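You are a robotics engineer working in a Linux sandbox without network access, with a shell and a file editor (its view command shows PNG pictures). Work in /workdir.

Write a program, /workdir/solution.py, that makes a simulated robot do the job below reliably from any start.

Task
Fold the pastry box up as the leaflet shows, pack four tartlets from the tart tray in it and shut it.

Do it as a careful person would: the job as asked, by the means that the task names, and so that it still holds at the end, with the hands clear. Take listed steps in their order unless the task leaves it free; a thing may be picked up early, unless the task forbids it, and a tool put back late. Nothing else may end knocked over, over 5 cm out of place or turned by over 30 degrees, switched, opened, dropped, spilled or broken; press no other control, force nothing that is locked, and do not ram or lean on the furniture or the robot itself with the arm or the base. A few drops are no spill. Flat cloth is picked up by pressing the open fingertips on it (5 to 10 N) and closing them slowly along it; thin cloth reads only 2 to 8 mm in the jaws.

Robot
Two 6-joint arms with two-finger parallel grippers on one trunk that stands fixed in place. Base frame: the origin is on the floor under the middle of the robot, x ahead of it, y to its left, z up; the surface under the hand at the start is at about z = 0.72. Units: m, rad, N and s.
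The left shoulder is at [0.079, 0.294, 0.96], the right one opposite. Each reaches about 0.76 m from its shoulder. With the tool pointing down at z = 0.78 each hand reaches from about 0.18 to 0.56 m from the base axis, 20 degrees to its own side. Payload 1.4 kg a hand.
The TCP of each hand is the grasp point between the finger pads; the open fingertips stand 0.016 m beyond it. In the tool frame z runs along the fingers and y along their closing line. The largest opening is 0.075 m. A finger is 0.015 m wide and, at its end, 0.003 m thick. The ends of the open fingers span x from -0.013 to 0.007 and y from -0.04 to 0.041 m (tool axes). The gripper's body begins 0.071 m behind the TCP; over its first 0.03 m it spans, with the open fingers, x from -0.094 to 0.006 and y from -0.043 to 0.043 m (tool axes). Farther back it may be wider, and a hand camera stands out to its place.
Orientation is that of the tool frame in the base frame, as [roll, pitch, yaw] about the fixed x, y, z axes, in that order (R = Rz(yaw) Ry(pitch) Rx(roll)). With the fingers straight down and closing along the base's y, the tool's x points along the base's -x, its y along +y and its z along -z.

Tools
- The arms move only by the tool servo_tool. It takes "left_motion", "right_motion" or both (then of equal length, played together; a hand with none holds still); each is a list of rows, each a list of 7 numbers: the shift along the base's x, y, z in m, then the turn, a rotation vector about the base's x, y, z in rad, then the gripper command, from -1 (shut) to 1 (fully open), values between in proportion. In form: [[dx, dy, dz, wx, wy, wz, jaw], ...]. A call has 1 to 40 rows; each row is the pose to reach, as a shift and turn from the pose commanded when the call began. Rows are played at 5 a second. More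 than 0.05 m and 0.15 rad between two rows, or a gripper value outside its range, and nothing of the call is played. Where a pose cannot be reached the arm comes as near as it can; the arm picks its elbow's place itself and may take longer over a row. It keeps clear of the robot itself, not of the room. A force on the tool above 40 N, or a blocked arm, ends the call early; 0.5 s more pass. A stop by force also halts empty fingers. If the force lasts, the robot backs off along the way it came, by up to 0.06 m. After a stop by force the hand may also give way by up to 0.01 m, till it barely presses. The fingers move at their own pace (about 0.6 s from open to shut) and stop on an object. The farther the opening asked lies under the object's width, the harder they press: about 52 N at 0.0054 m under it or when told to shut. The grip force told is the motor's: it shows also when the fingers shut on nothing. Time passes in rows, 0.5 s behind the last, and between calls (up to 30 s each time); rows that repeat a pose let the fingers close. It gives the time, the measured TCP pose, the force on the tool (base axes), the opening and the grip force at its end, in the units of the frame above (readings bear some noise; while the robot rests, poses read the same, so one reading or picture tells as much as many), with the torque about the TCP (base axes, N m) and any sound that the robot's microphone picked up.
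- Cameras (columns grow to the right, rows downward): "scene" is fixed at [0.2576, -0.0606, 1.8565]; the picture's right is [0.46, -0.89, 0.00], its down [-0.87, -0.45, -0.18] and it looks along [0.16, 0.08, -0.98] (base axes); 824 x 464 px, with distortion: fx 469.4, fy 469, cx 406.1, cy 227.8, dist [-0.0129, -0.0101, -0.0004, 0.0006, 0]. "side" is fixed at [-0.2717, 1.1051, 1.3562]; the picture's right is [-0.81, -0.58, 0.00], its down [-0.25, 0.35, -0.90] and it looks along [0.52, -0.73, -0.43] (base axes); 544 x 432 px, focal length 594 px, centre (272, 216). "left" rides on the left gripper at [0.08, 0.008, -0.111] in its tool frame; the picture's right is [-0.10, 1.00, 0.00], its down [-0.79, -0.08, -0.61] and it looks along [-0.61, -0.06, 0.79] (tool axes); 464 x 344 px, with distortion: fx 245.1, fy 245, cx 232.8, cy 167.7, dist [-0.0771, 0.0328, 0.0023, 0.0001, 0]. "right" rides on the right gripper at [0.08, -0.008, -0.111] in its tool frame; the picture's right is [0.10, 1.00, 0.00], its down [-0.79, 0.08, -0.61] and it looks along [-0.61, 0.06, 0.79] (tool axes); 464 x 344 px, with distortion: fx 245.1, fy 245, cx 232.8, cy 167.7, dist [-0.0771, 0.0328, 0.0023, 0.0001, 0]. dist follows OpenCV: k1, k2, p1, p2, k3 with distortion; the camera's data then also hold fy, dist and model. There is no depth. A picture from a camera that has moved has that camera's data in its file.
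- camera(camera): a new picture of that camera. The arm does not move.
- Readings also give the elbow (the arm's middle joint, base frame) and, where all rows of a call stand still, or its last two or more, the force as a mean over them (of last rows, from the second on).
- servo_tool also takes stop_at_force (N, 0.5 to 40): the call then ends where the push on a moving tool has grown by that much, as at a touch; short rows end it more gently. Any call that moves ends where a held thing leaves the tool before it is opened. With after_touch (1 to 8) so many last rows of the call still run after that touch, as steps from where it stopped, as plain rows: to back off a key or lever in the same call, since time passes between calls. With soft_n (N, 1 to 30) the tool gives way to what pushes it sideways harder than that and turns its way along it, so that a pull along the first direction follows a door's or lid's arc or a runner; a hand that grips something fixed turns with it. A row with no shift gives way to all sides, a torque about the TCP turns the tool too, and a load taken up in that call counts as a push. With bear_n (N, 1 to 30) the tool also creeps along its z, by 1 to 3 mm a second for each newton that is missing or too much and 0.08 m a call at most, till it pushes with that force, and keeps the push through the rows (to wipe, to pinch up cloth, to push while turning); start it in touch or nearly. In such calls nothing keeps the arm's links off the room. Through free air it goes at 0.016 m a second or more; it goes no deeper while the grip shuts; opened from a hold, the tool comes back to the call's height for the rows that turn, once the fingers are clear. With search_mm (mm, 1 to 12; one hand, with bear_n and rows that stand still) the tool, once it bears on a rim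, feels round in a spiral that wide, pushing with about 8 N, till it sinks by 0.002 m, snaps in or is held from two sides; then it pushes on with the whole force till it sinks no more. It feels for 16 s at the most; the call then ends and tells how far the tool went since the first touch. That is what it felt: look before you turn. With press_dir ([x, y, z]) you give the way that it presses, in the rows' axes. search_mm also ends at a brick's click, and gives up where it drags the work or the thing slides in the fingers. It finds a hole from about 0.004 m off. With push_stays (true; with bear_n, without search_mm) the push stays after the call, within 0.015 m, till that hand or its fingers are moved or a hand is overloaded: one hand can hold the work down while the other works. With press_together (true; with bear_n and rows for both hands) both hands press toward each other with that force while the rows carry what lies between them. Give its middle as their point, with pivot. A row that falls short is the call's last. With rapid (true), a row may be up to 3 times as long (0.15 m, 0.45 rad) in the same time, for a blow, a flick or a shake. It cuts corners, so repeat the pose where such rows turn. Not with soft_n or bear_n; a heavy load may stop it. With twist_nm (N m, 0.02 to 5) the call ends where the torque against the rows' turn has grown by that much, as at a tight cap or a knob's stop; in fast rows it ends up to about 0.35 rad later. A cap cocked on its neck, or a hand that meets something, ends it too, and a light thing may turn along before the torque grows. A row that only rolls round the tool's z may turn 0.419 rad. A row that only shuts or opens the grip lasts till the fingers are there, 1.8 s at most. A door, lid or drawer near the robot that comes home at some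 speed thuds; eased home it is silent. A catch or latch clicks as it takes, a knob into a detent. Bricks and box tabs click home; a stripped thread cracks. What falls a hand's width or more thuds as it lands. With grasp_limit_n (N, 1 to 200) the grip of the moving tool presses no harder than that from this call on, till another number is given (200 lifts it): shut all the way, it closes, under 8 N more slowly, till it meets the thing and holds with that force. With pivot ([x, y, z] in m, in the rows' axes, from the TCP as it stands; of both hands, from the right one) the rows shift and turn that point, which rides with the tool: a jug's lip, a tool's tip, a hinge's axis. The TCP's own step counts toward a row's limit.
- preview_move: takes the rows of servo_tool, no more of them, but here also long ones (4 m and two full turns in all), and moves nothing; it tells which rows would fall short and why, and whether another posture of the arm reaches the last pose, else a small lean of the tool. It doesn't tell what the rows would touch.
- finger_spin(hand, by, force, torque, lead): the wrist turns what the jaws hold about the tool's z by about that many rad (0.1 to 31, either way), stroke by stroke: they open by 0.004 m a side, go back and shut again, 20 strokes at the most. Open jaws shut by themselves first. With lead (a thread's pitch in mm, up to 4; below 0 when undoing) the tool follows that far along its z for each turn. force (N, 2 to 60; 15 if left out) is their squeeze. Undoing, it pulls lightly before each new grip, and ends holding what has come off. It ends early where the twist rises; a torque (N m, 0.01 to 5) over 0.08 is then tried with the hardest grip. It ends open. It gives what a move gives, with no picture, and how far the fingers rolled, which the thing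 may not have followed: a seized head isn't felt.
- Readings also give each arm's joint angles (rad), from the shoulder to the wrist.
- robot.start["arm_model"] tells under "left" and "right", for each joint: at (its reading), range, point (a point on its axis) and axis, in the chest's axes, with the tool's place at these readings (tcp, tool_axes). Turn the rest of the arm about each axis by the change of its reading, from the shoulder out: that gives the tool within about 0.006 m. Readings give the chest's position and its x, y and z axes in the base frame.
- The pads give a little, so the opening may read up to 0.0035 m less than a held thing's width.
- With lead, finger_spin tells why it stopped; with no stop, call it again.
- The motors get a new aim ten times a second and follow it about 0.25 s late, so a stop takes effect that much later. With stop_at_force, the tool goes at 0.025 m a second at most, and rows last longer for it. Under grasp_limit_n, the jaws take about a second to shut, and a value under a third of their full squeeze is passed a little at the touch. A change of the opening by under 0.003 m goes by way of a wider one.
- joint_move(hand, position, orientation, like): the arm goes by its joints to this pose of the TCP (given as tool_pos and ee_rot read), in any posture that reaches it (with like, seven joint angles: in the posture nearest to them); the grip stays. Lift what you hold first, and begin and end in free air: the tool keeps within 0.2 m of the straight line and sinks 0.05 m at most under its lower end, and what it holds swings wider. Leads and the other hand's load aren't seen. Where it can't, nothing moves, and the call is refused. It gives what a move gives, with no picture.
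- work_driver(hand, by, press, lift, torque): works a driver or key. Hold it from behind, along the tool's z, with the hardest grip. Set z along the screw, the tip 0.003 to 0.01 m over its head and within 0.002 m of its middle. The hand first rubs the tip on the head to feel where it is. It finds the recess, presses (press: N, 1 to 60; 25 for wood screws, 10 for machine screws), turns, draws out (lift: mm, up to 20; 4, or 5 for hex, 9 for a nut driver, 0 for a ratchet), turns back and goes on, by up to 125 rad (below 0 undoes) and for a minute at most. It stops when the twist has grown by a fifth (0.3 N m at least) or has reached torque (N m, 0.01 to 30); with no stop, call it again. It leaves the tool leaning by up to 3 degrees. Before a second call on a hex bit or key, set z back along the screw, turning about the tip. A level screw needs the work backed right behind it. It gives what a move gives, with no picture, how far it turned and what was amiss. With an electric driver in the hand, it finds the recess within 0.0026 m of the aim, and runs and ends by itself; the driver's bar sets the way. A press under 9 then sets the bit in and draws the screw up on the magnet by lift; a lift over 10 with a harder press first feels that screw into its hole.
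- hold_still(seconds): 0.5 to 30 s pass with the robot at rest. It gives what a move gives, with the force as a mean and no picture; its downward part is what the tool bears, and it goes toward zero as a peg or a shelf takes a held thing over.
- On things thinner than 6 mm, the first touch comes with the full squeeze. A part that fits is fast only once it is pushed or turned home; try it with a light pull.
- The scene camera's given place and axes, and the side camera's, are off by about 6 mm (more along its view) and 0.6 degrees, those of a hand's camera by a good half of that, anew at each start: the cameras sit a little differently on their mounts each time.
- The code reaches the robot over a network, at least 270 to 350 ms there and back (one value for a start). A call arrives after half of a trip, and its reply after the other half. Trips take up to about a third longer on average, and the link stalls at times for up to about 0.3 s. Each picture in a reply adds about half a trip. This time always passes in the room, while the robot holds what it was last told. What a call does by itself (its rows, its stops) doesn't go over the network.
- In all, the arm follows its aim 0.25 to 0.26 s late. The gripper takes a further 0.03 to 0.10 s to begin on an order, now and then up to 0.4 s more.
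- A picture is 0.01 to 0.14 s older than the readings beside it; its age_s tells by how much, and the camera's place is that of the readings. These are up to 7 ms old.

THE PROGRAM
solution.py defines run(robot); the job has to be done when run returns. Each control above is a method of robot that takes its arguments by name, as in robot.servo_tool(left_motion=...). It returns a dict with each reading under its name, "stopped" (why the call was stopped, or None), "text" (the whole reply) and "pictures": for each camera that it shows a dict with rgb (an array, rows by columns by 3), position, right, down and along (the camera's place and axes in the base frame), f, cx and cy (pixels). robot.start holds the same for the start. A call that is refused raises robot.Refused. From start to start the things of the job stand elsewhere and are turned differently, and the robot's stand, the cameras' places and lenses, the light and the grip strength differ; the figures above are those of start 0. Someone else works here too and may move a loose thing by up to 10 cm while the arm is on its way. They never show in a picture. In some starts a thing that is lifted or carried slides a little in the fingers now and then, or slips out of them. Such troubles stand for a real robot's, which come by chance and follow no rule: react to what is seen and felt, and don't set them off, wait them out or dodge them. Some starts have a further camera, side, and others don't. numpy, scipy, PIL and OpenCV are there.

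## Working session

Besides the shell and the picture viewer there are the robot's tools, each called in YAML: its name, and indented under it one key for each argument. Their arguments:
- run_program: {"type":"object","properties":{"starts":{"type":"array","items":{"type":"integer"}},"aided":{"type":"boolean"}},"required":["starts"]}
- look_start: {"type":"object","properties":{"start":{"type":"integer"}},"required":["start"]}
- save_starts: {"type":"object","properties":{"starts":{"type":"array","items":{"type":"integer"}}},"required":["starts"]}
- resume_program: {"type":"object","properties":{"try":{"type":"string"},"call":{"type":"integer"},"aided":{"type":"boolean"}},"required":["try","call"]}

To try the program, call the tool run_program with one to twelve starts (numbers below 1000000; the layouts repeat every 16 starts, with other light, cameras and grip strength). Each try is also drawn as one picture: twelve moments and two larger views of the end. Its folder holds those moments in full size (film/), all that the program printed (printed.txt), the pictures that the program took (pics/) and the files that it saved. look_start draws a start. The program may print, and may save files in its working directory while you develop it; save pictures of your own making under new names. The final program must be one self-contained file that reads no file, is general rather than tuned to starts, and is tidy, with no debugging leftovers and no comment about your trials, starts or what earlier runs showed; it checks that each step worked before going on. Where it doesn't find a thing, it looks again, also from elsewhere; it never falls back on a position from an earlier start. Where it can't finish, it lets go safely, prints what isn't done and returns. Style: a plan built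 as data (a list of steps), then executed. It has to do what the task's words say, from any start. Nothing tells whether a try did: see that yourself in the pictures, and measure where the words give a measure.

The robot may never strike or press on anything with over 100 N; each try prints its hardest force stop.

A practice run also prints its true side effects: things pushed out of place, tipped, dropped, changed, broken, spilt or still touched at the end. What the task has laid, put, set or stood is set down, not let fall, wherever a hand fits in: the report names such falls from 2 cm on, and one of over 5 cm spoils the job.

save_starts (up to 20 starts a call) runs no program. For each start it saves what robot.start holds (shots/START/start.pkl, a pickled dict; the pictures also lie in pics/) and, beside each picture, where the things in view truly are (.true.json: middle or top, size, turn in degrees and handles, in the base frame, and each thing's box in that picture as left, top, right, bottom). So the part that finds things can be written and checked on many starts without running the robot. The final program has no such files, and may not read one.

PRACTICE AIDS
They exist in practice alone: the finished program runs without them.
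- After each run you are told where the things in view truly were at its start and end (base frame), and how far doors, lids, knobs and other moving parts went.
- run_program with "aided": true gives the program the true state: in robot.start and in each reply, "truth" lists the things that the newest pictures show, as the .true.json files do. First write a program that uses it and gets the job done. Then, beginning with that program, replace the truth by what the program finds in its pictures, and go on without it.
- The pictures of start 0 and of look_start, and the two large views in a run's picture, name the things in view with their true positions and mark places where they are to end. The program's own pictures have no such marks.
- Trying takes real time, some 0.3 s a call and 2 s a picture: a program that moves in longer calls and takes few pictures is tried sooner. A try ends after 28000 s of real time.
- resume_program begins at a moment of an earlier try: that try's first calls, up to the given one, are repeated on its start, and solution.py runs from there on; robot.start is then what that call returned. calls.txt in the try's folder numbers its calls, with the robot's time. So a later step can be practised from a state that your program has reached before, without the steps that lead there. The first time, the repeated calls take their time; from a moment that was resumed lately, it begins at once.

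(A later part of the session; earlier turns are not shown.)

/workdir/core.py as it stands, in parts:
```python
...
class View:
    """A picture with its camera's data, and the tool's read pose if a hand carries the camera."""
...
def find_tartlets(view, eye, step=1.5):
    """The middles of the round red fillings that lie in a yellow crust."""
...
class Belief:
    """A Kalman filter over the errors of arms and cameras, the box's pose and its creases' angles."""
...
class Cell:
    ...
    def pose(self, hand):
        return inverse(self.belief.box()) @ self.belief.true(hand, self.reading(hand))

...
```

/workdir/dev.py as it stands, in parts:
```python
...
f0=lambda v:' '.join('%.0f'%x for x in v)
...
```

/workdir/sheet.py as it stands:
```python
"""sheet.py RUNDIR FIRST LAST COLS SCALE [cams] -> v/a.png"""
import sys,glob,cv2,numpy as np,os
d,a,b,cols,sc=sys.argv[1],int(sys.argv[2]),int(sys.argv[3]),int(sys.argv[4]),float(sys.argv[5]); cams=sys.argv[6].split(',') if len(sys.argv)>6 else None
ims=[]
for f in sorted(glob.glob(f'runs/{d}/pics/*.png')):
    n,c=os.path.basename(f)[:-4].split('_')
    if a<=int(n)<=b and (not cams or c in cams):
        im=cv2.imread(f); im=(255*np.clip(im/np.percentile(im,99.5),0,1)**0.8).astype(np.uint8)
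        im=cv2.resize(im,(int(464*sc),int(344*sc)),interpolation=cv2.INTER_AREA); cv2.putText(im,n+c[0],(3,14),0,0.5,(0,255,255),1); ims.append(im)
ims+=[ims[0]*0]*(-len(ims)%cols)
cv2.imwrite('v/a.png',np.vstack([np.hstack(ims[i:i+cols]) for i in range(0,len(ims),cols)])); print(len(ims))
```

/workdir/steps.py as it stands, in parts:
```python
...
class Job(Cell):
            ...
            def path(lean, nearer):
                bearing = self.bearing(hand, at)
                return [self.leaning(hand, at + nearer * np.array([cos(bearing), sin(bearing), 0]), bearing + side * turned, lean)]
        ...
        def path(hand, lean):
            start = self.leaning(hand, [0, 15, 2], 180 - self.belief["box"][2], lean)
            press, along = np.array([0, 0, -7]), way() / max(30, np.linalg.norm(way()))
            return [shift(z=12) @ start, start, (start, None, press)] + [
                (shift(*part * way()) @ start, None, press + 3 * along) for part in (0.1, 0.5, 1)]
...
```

View /workdir/v/b.png

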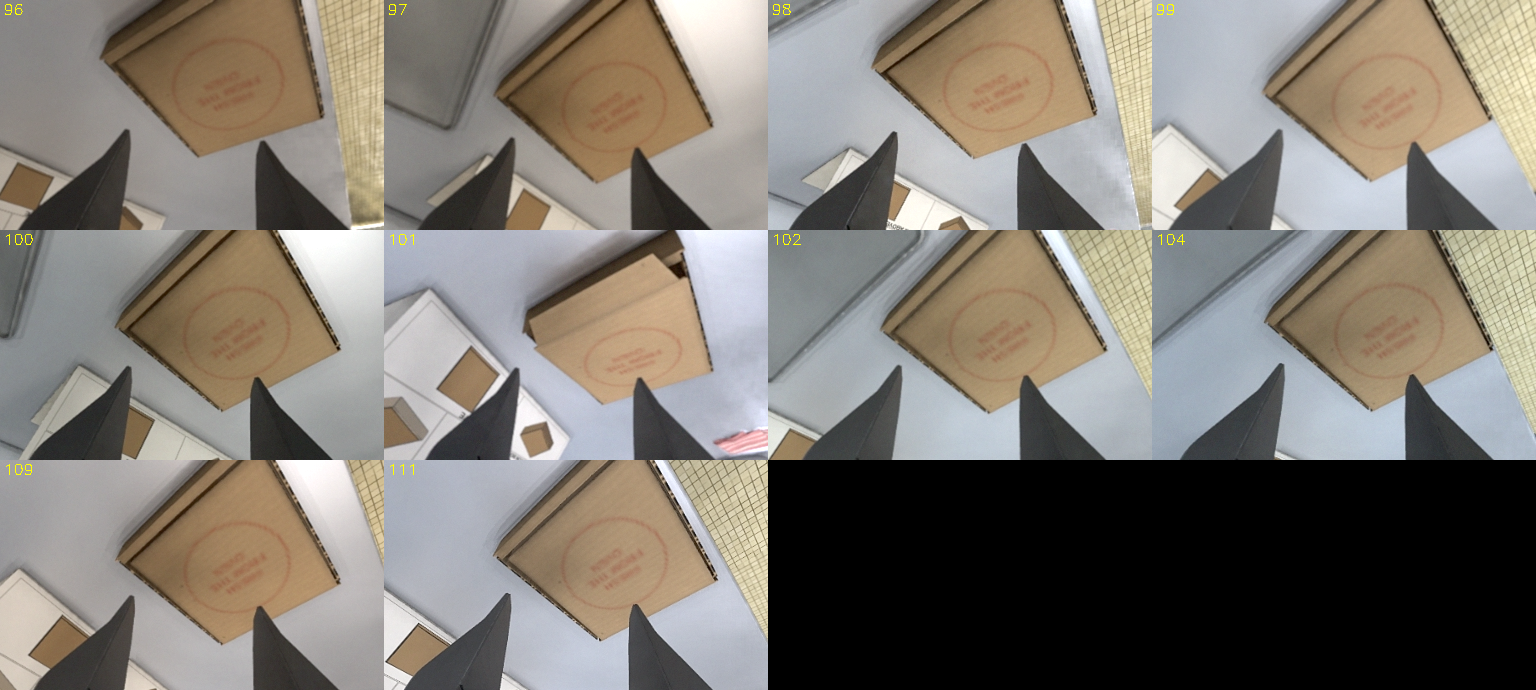

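View /workdir/v/a.png

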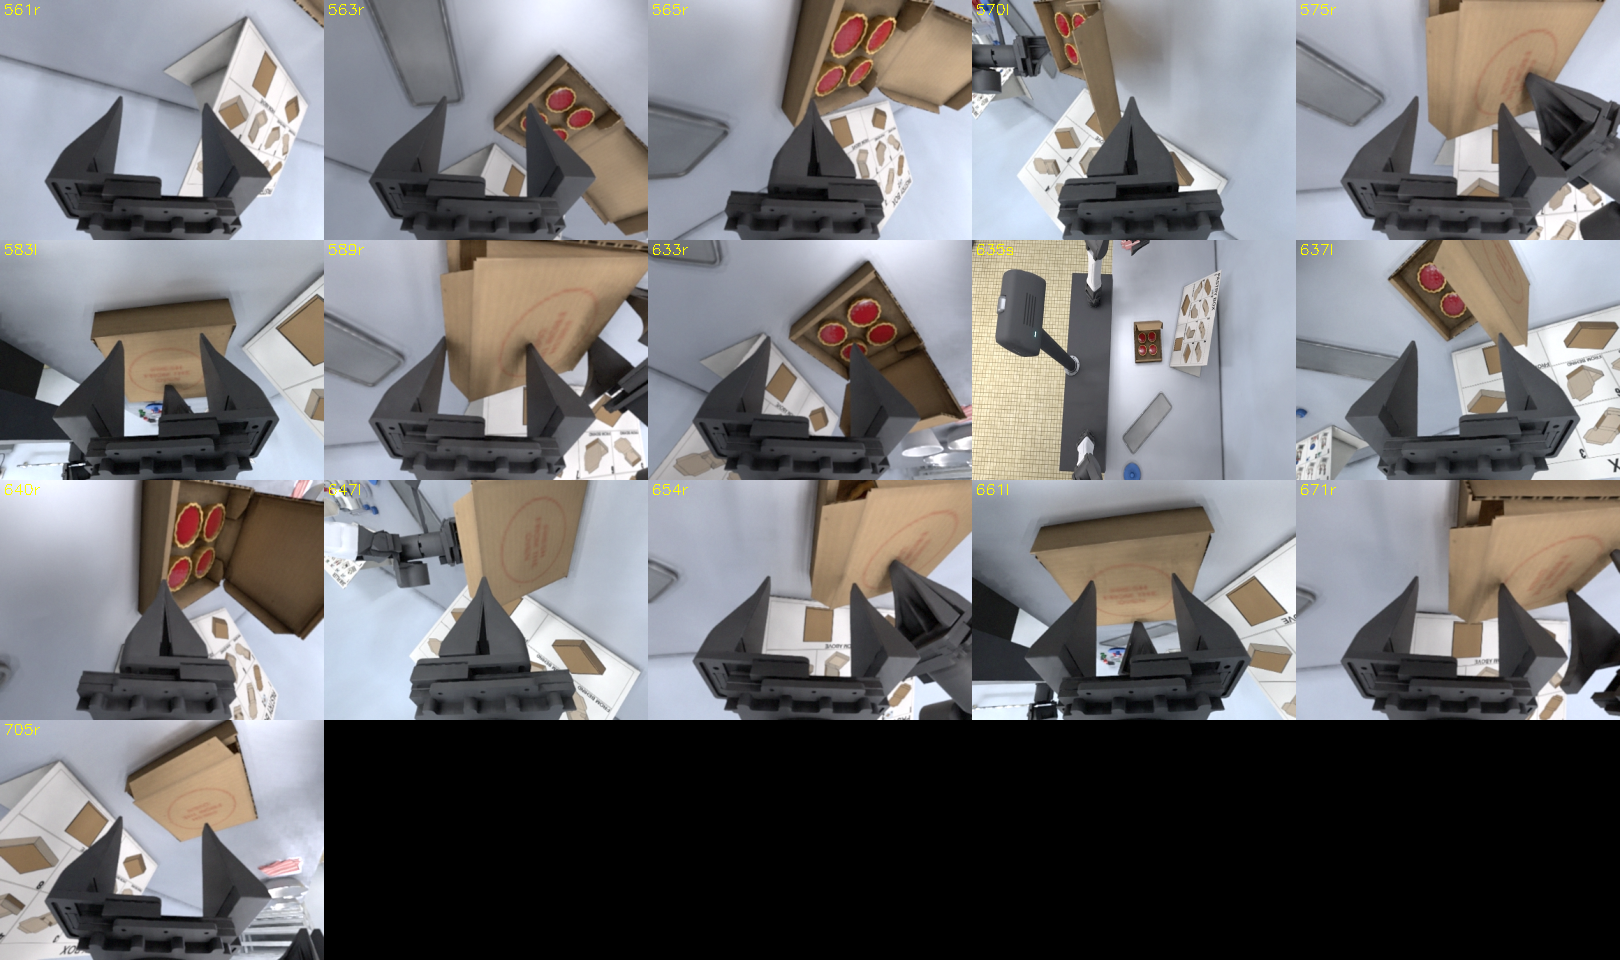

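```bash
cd /workdir && python3 sheet.py 106_start101 445 560 5 0.7; sed -n 415,520p runs/106_start101/calls.txt | awk '{printf "%s:%.0f%s ",$1,$2,substr($4,1,1)}' | cut -c1-2500; grep -h "^choose left 1[0-9][0-9] .* -98 259" runs/105_start*/all.txt | sort | uniq -c | sort -rn | head -30
```

```text
25
415:992s 416:993s 417:994s 418:997s 419:1001s 420:1001c 421:1008s 422:1008c 423:1015s 424:1015c 425:1017s 426:1018s 427:1019s 428:1020s 429:1022s 430:1026s 431:1030s 432:1031s 433:1034s 434:1035s 435:1036s 436:1037s 437:1040s 438:1042s 439:1043c 440:1049s 441:1049c 442:1056s 443:1056c 444:1058s 445:1059s 446:1060s 447:1062s 448:1066s 449:1070s 450:1073s 451:1074s 452:1076s 453:1077s 454:1080s 455:1082s 456:1083c 457:1089s 458:1089c 459:1095s 460:1095c 461:1101s 462:1102c 463:1103s 464:1104s 465:1106s 466:1110s 467:1115s 468:1116s 469:1117s 470:1118s 471:1121s 472:1122s 473:1123s 474:1124s 475:1127s 476:1132s 477:1132c 478:1138s 479:1139c 480:1144s 481:1144c 482:1151s 483:1151c 484:1153s 485:1154s 486:1155s 487:1156s 488:1158s 489:1162s 490:1167s 491:1168s 492:1171s 493:1172s 494:1173s 495:1174s 496:1177s 497:1180s 498:1180c 499:1186s 500:1186c 501:1192s 502:1192c 503:1196s 504:1197c 505:1199s 506:1199c 507:1202s 508:1202c 509:1205s 510:1205c 511:1208s 512:1208c 513:1212s 514:1213c 515:1215s 516:1216s 517:1219s 518:1222s 519:1223c 520:1232s 
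      3 choose left 150 15 10 20 -98 259 105 1 slack 4
      3 choose left 135 15 0 0 -98 259 135 -1 slack 2
      3 choose left 135 15 0 0 -98 259 135 -1 slack -0
      2 choose left 135 15 0 0 -98 259 135 -1 slack 1
      1 choose left 150 15 20 25 -98 259 105 1 slack 4
      1 choose left 150 15 10 20 -98 259 120 1 slack 4
      1 choose left 150 0 20 25 -98 259 120 1 slack 3
      1 choose left 150 0 20 25 -98 259 105 1 slack 4
      1 choose left 150 0 10 20 -98 259 120 1 slack 4
      1 choose left 150 0 10 20 -98 259 120 1 slack 3
      1 choose left 150 0 0 0 -98 259 120 1 slack 4
      1 choose left 142 15 0 0 -98 259 135 -1 slack 0
      1 choose left 135 15 20 25 -98 259 120 1 slack 4
      1 choose left 135 15 0 0 -98 259 135 -1 slack 0
      1 choose left 135 15 0 0 -98 259 135 -1 slack -1
      1 choose left 124 15 10 20 -98 259 135 -1 slack -2
      1 choose left 124 15 0 0 -98 259 135 -1 slack 2
      1 choose left 112 15 10 20 -98 259 135 -1 slack 1
      1 choose left 112 15 10 20 -98 259 135 -1 slack 0
```

View /workdir/v/a.png

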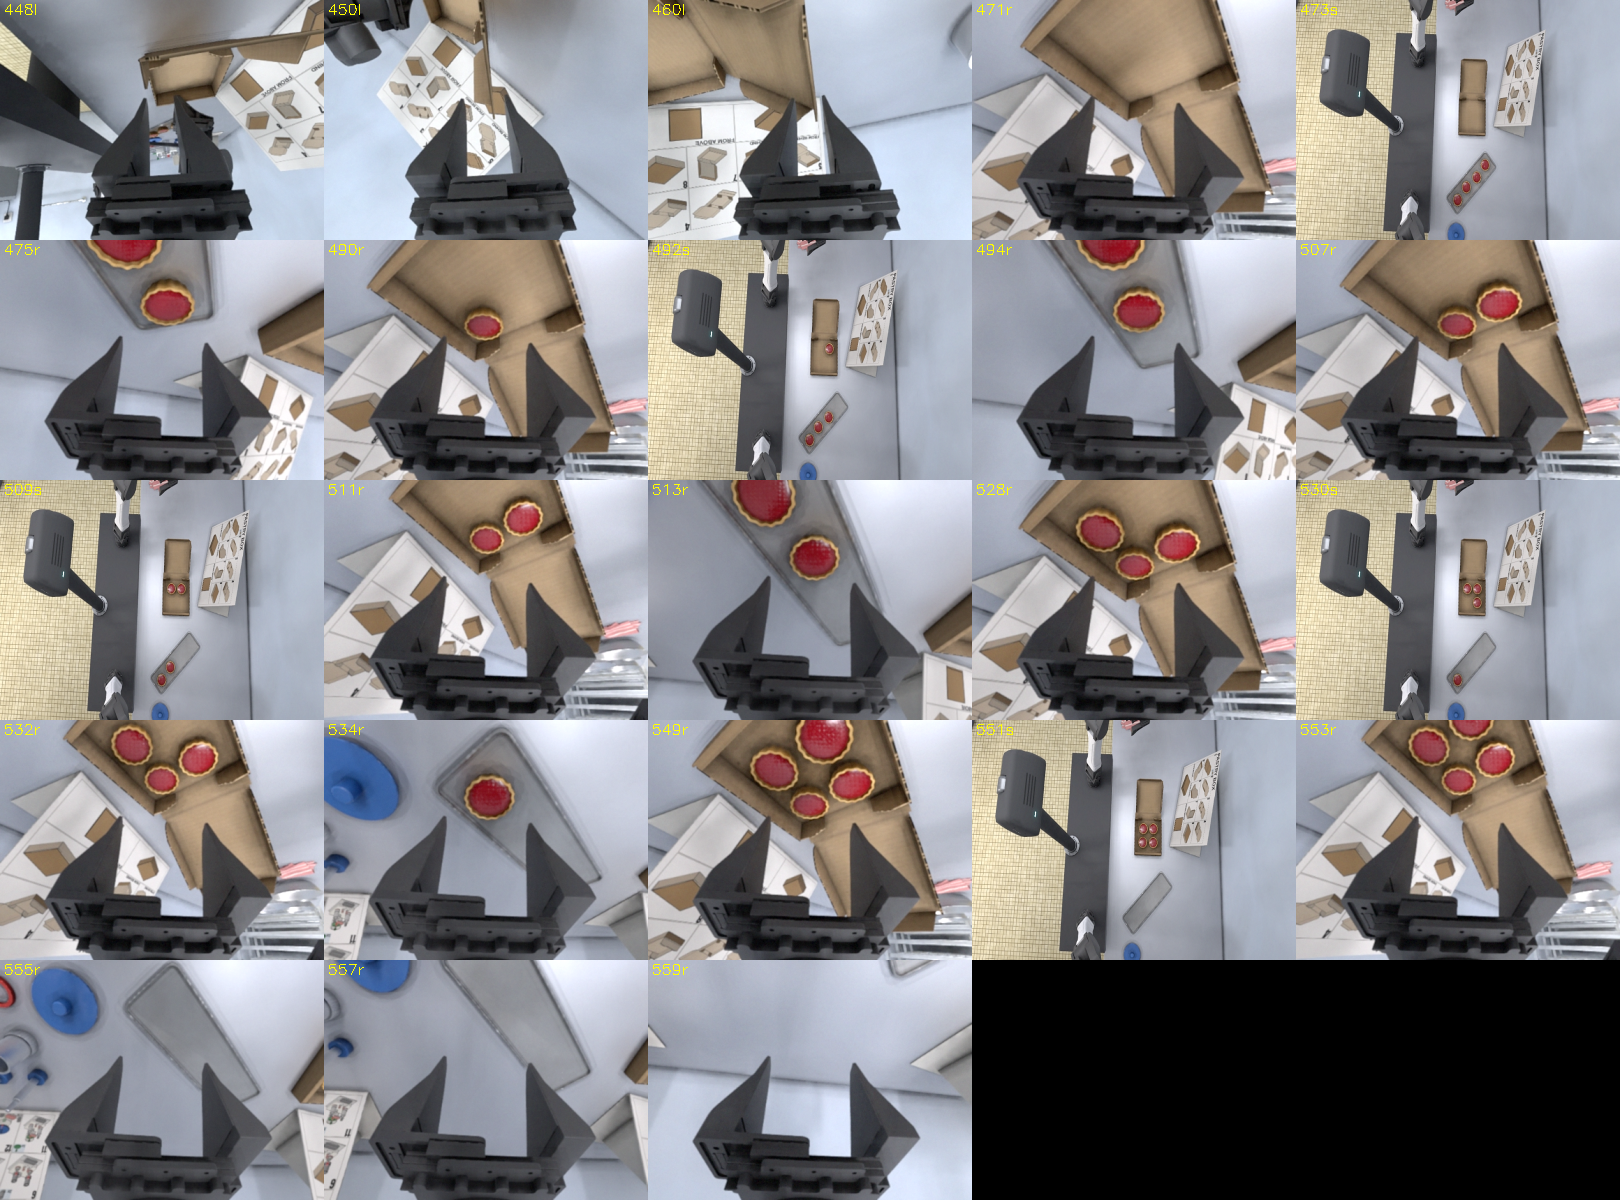

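```bash
cd /workdir && ls runs/106_start101/pics | grep png | head -12 | tr '\n' ' '; cat > t34.py <<'E'
import sys,pickle,json,glob,time
sys.path.insert(0,'/workdir')
from steps import *
from dev import f0
from PIL import Image
def load(f):
    p=json.load(open(f[:-4]+'.json')); p['rgb']=np.array(Image.open(f).convert('RGB')); return View(f[:-4].split('_')[-1],p)
if __name__=='__main__':
    b=Belief()
    fs=sorted(glob.glob('runs/106_start101/pics/*.png'))
    for f in [f for f in fs if 'scene' in f]+[f for f in fs if 'right' in f][:5]:
        v=load(f); print(f[-14:],f0(v.pose[:3,3]),[f0(t) for t in find_tartlets(v,v.pose)])
E
python3 t34.py; python3 sheet.py 106_start101 1 16 3 1
```

```text
000_left.png 000_right.png 000_scene.png 000_side.png 004_scene.png 005_scene.png 006_scene.png 008_left.png 011_left.png 014_left.png 016_left.png 019_scene.png /000_scene.png 294 -204 2128 ['420 -188', '357 -233', '307 -290']
/004_scene.png 294 -204 2128 ['469 -129', '419 -187', '358 -233', '307 -291']
/005_scene.png 294 -204 2128 ['469 -129', '419 -187', '358 -233', '307 -291']
/006_scene.png 294 -204 2128 ['469 -129', '420 -188', '358 -233', '307 -291']
/019_scene.png 294 -204 2128 ['469 -129', '419 -187', '358 -233', '307 -291']
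/028_scene.png 294 -204 2128 ['469 -129', '419 -187', '358 -233', '307 -291']
/041_scene.png 294 -204 2128 ['469 -129', '419 -187', '358 -233', '307 -291']
/262_scene.png 294 -204 2128 ['469 -129', '420 -188', '358 -233', '307 -291']
/473_scene.png 294 -204 2128 ['469 -129', '419 -187', '357 -232', '307 -291']
/492_scene.png 294 -204 2128 ['421 136', '419 -187', '358 -233', '307 -291']
/509_scene.png 294 -204 2128 ['420 135', '358 -233', '307 -291']
/530_scene.png 294 -204 2128 ['420 68', '420 135', '307 -291']
/551_scene.png 294 -204 2128 ['420 135', '420 68']
/635_scene.png 294 -204 2128 ['418 131', '411 195', '349 187']
/000_right.png 214 -171 1098 ['497 -140', '447 -199', '386 -246', '338 -304']
/031_right.png 308 60 954 []
/033_right.png 380 12 925 []
/036_right.png 263 152 893 []
/038_right.png 305 32 859 []
9
```

View /workdir/v/a.png

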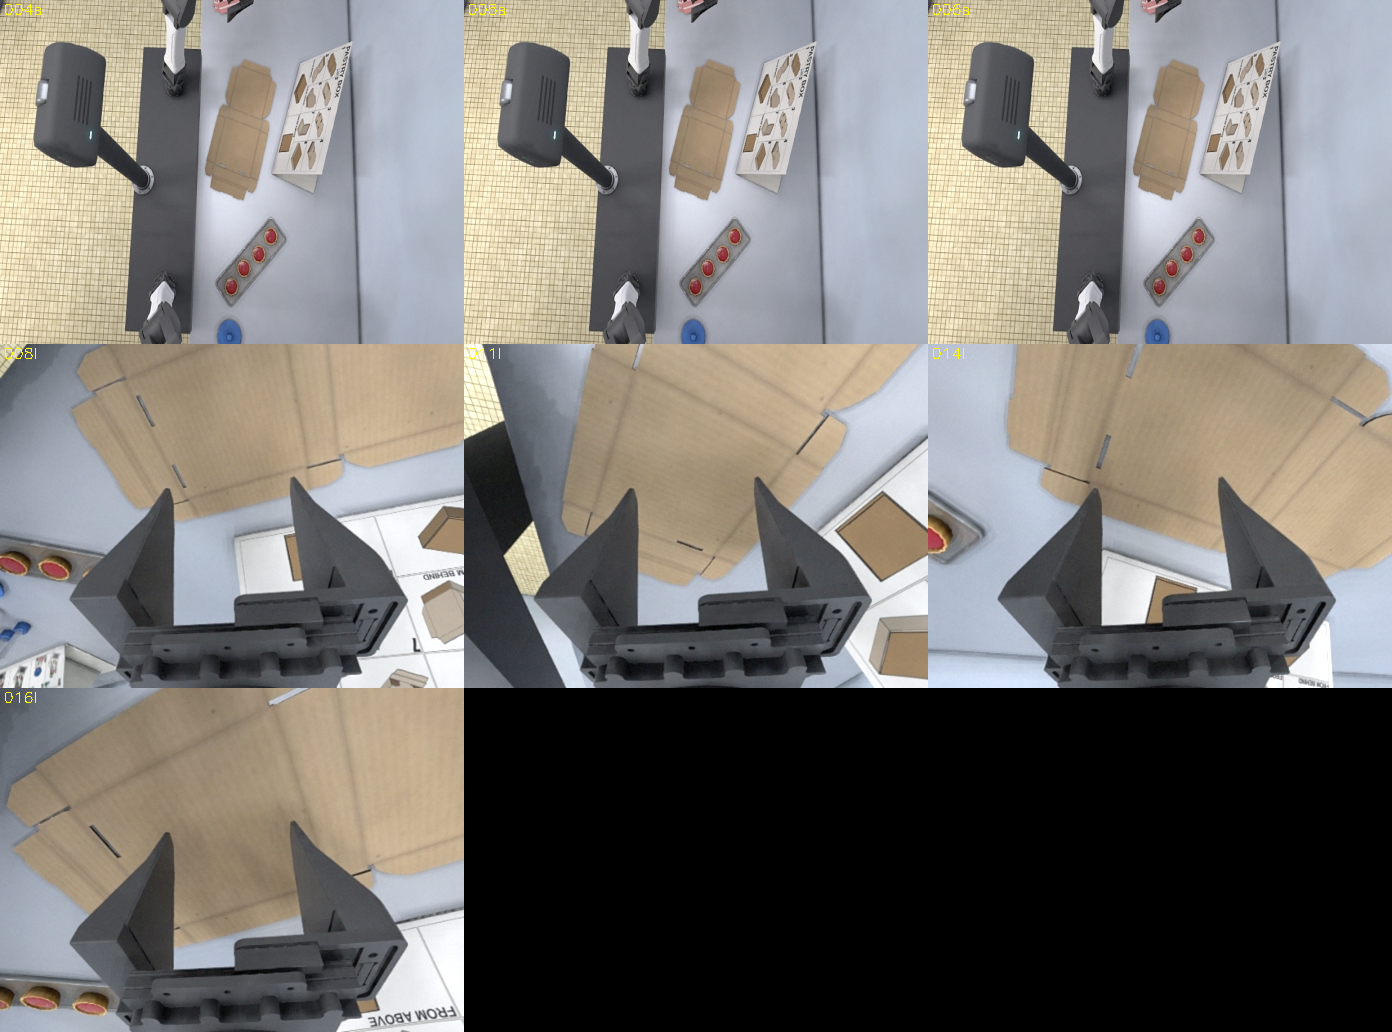

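```bash
cd /workdir && python3 - <<'E'
import cv2,glob,numpy as np
ims=[]
for s,k in ((101,589),(100,0),(97,0),(104,0),(96,0),(111,0)):
    fs=sorted(glob.glob(f'runs/106_start{s}/pics/*.png'))
    if k: fs=[f for f in fs if int(f.split('/')[-1][:3])<=633]
    for f in fs[-4:-1]:
        im=cv2.imread(f); im=(255*np.clip(im/np.percentile(im,99.5),0,1)**0.8).astype(np.uint8)[:260]; im=np.ascontiguousarray(im); cv2.putText(im,f'{s} {f[-13:-4]}',(3,14),0,0.5,(0,255,255),1); ims.append(im)
cv2.imwrite('v/b.png',np.vstack([np.hstack(ims[i:i+3]) for i in range(0,len(ims),3)]))
E
sed -n 519,600p runs/106_start101/calls.txt | awk '{printf "%s:%.1f%s ",$1,$2-p,substr($4,1,1); p=$2}'; echo; echo; tail -62 runs/106_start100/calls.txt | awk '{printf "%s:%.1f%s ",$1,$2-p,substr($4,1,1); p=$2}'; echo; for s in 84 85 86 89; do echo "-- $s"; sed -n '/== step 20/,$p' runs/105_start$s/all.txt 2>/dev/null| grep "aim\|touch\|propped\|see" | sed -E 's/ (RS|LS|RFE|LFE|RBE|LBE|FW|IW|RW|LW)=?-?[0-9]+(~[0-9]+)?//g' | cut -c1-150 | head -16; done
```

```text
519:1222.9c 520:9.3s 521:1.1s 522:3.0s 523:2.5s 524:0.4c 525:2.6s 526:1.2s 527:1.1s 528:1.1s 529:1.8s 530:4.7s 531:0.5c 532:3.1s 533:1.1s 534:1.1s 535:1.1s 536:2.3s 537:0.4c 538:1.9s 539:1.1s 540:1.4s 541:1.1s 542:1.2s 543:1.4s 544:1.2s 545:1.0s 546:1.1s 547:1.7s 548:1.1s 549:1.1s 550:1.1s 551:1.9s 552:1.1s 553:1.2s 554:1.1s 555:1.1s 556:1.0s 557:1.1s 558:1.2s 559:1.1s 560:1.1s 561:1.0s 562:1.1s 563:1.0s 564:1.1s 565:1.0s 566:1.2s 567:1.0s 568:1.1s 569:1.1s 570:1.1s 571:1.1s 572:1.1s 573:1.0s 574:1.1s 575:4.9s 576:1.5s 577:8.9h 578:3.6s 579:2.1s 580:0.3c 581:7.0s 582:0.3c 583:5.0s 584:0.4c 585:4.3s 586:5.1s 587:0.4c 588:2.4s 589:1.1s 590:1.1s 591:1.1s 592:2.9s 593:3.4s 594:0.4c 595:5.1s 596:1.3s 597:1.2s 598:1.1s 599:3.0s 600:2.8s 

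403:1005.3s 404:2.9s 405:2.6s 406:0.4c 407:5.9s 408:0.5c 409:5.3s 410:0.4c 411:4.3s 412:0.4c 413:2.4s 414:1.1s 415:2.7s 416:3.3s 417:0.5c 418:8.7s 419:1.1s 420:2.9s 421:3.0s 422:0.4c 423:2.5s 424:1.1s 425:1.1s 426:1.1s 427:1.7s 428:4.8s 429:0.3c 430:3.3s 431:1.1s 432:1.1s 433:1.1s 434:2.2s 435:0.4c 436:1.8s 437:1.1s 438:1.1s 439:1.1s 440:1.1s 441:1.2s 442:1.5s 443:1.1s 444:1.1s 445:1.1s 446:1.9s 447:1.3s 448:1.1s 449:1.1s 450:2.3s 451:1.5s 452:1.0s 453:1.1s 454:1.1s 455:1.1s 456:1.2s 457:1.0s 458:1.2s 459:3.1s 460:4.7s 461:8.9h 462:2.5s 463:0.5c 464:5.4s 
-- 84
479 see 0.91 | box 1 -10 1 y-2 t0 WT83 
484 propped | r -3.5 -96.1 1.8 F -0 -0 15 w0.3 g42 | box 1 -10 1 y-2 t0 WT83 
486 see 0.72 | box 2 -10 1 y-2 t0 WT83 TUCK59 
493 see 0.99 LID=69~1 | box -0 -12 1 y-2 t0 WT83 BW91 LID69 TUCK59 
500 see 0.63 | box 1 -10 1 y-2 t0 WT83 BW90 LID73 TUCK59 
505 propped | l -0.5 95.3 1.9 F 3 5 17 w69.9 | box 1 -14 1 y-1 t0 WT83 BW91 LID73 TUCK60 
506 see 0.90 LID=73~1 | box -0 -12 1 y-1 t0 WT83 BW91 LID73 TUCK60 
507 touch -89 63 for -90 60 | r -3.3 -51.8 68.1 F -2 -3 1 w74.9 | box -0 -12 1 y-1 t0 WT83 BW91 LID72 TUCK65 
508 aim -82 57 has -83 53 left 1 -2 1 | r -2.7 -46.6 61.3 F 2 0 2 w74.9 | box -0 -12 1 y-2 t0 WT83 BW91 LID74 TUCK79 
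510 aim -75 54 has -75 53 left 1 -2 1 | r -2.6 -38.9 62.6 F -2 -2 1 w74.9 | box -0 -12 1 y-2 t0 WT83 BW90 LID71 TUCK91 
514 aim -76 69 has -74 68 left 1 -2 1 | r -0.3 -36.7 66.1 F 5 1 2 w74.9 | box -0 -12 1 y-2 t0 WT83 BW90 LID75 TUCK99 
515 aim -71 61 has -72 53 left 1 -2 1 | r -1.7 -35.1 56.4 F 5 -5 0 w74.9 | box -0 -12 1 y-2 t0 WT83 BW90 LID81 TUCK102 
517 aim -73 37 has -72 39 left 1 -2 1 | r -1.7 -35.9 47.8 F 3 -5 2 w74.9 | box -0 -12 1 y-2 t0 WT84 BW90 LID86 TUCK106 
518 aim -83 38 has -81 39 left 1 -2 1 | r -0.1 -44.6 47.7 F -3 -0 1 w74.9 | box -1 -15 1 y-2 t0 WT84 BW85 LID91 TUCK90 
522 aim -85 49 has -86 48 left 1 -2 1 | r -3.3 -48.9 45.9 F 0 -0 1 w74.9 | box -2 -18 1 y-2 t0 WT84 BW86 LID93 TUCK85 
524 aim -88 45 has -87 44 left 1 -2 1 | r -2.3 -49.7 41.6 F 2 1 3 w74.9 | box -2 -18 1 y-2 t0 WT84 BW86 LID96 TUCK84 
-- 85
-- 86
469 see 0.97 | box 8 -13 1 y-3 t0 WT84 
474 propped | r -4.4 -97.5 0.8 F -1 -2 17 w0.0 g45 | box 8 -13 1 y-3 t0 WT84 
476 see 0.77 | box 10 -13 1 y-3 t0 WT84 LID3 TUCK57 
483 see 0.99 LID=68~1 | box 9 -16 1 y-3 t0 WT84 BW91 LID70 TUCK57 
490 see 0.64 | box 8 -12 1 y-3 t0 WT84 BW90 LID73 TUCK57 
495 propped | l -3.1 97.5 1.8 F 1 4 17 w69.7 | box 7 -15 1 y-3 t0 WT84 BW91 LID72 TUCK58 
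496 see 0.90 LID=70~1 | box 7 -15 1 y-3 t0 WT84 BW91 LID72 TUCK58 
497 touch -88 64 for -90 61 | r -3.1 -51.0 69.3 F -2 -2 1 w75.3 | box 7 -15 1 y-3 t0 WT84 BW91 LID71 TUCK68 
498 aim -82 57 has -81 54 left 3 -1 1 | r -3.7 -44.2 62.9 F 2 0 -1 w75.3 | box 7 -15 1 y-3 t0 WT84 BW90 LID72 TUCK84 
503 aim -75 54 has -73 55 left 3 -1 1 | r -2.2 -36.8 64.0 F -0 -2 2 w75.3 | box 8 -15 1 y-2 t0 WT84 BW90 LID70 TUCK94 
507 aim -76 69 has -73 69 left 3 -1 1 | r 0.8 -35.8 66.9 F 2 -1 5 w75.3 | box 8 -15 1 y-2 t0 WT84 BW90 LID74 TUCK103 
508 aim -71 61 has -72 54 left 3 -1 1 | r -0.7 -34.9 57.8 F 3 -5 2 w75.3 | box 8 -15 1 y-2 t0 WT84 BW90 LID80 TUCK104 
512 aim -73 37 has -72 38 left 3 -1 1 | r -1.7 -35.9 46.9 F -1 -7 -0 w75.3 | box 8 -15 1 y-2 t0 WT85 BW90 LID85 TUCK108 
513 aim -83 38 has -82 39 left 3 -1 1 | r -0.1 -45.7 47.4 F 4 2 1 w75.2 | box 7 -18 1 y-2 t0 WT85 BW85 LID90 TUCK90 
517 aim -85 49 has -86 47 left 3 -1 1 | r -3.6 -48.7 45.1 F -1 -2 0 w75.3 | box 7 -22 1 y-2 t0 WT85 BW86 LID93 TUCK85 
520 aim -88 45 has -87 44 left 3 -1 1 | r -1.9 -50.0 41.1 F -1 -0 2 w75.3 | box 7 -22 1 y-2 t0 WT85 BW86 LID96 TUCK84 
-- 89
470 see 0.92 | box 2 -4 1 y-1 t0 WT82 BW42 
473 propped | r 0.3 -95.1 0.3 F -1 -3 16 w0.1 g44 | box 2 -2 1 y-1 t0 WT82 BW41 
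475 see 0.74 TUCK=48~2 | box 4 -2 1 y-0 t0 WT82 TUCK58 
482 see 0.94 LID=72~2 TUCK=49~2 | box -0 -4 1 y-1 t0 WT82 BW91 LID71 TUCK58 
489 see 0.71 | box 1 -0 1 y-1 t0 WT82 BW90 LID76 TUCK58 
494 propped | l 1.4 95.0 2.6 F -3 3 16 w69.4 | box 1 -7 1 y-0 t0 WT82 BW91 LID75 TUCK68 
495 see 0.82 LID=77~1 TUCK=51~2 | box -3 -10 1 y-1 t0 WT82 BW91 LID75 TUCK68 
496 touch -92 61 for -92 63 | r -4.4 -54.9 65.0 F -5 -4 2 w74.8 | box -3 -10 1 y-1 t0 WT82 BW91 LID76 TUCK80 
497 aim -82 57 has -88 51 left 1 3 -0 | r -4.5 -50.9 59.1 F 2 -2 1 w74.8 | box -3 -10 1 y-1 t0 WT82 BW91 LID79 TUCK93 
502 aim -75 54 has -80 48 left 1 3 -0 | r -4.0 -43.4 57.1 F 1 -3 0 w74.8 | box -3 -10 1 y-1 t0 WT82 BW90 LID80 TUCK112 
506 aim -76 69 has -77 78 left 1 3 -0 | r -3.6 -40.0 76.2 F -4 -10 14 w74.8 | box -3 -10 1 y-1 t0 WT82 BW90 LID69 TUCK108 
507 aim -71 61 has -78 64 left 1 3 -0 | r -4.9 -40.5 66.5 F 1 -7 4 w74.8 | box -4 -10 1 y-1 t0 WT82 BW90 LID76 TUCK109 
512 aim -73 37 has -79 37 left 1 3 -0 | r -5.0 -42.1 45.7 F -2 -12 6 w74.8 | box -4 -10 1 y-1 t0 WT83 BW90 LID85 TUCK108 
513 aim -83 38 has -84 37 left 1 3 -0 | r -2.9 -47.8 45.6 F -0 1 -0 w74.8 | box -4 -10 1 y-1 t0 WT83 BW90 LID85 TUCK107 
517 aim -85 49 has -82 71 left 1 3 -0 | r -3.5 -44.3 69.9 F -3 -6 15 w74.9 | box -3 -10 1 y-1 t0 WT83 BW90 LID73 TUCK106 
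521 aim -88 45 has -81 75 left 1 3 -0 | r -3.6 -43.5 72.6 F -0 -4 16 w74.9 | box -3 -10 1 y-1 t0 WT83 BW90 LID72 TUCK106 
```

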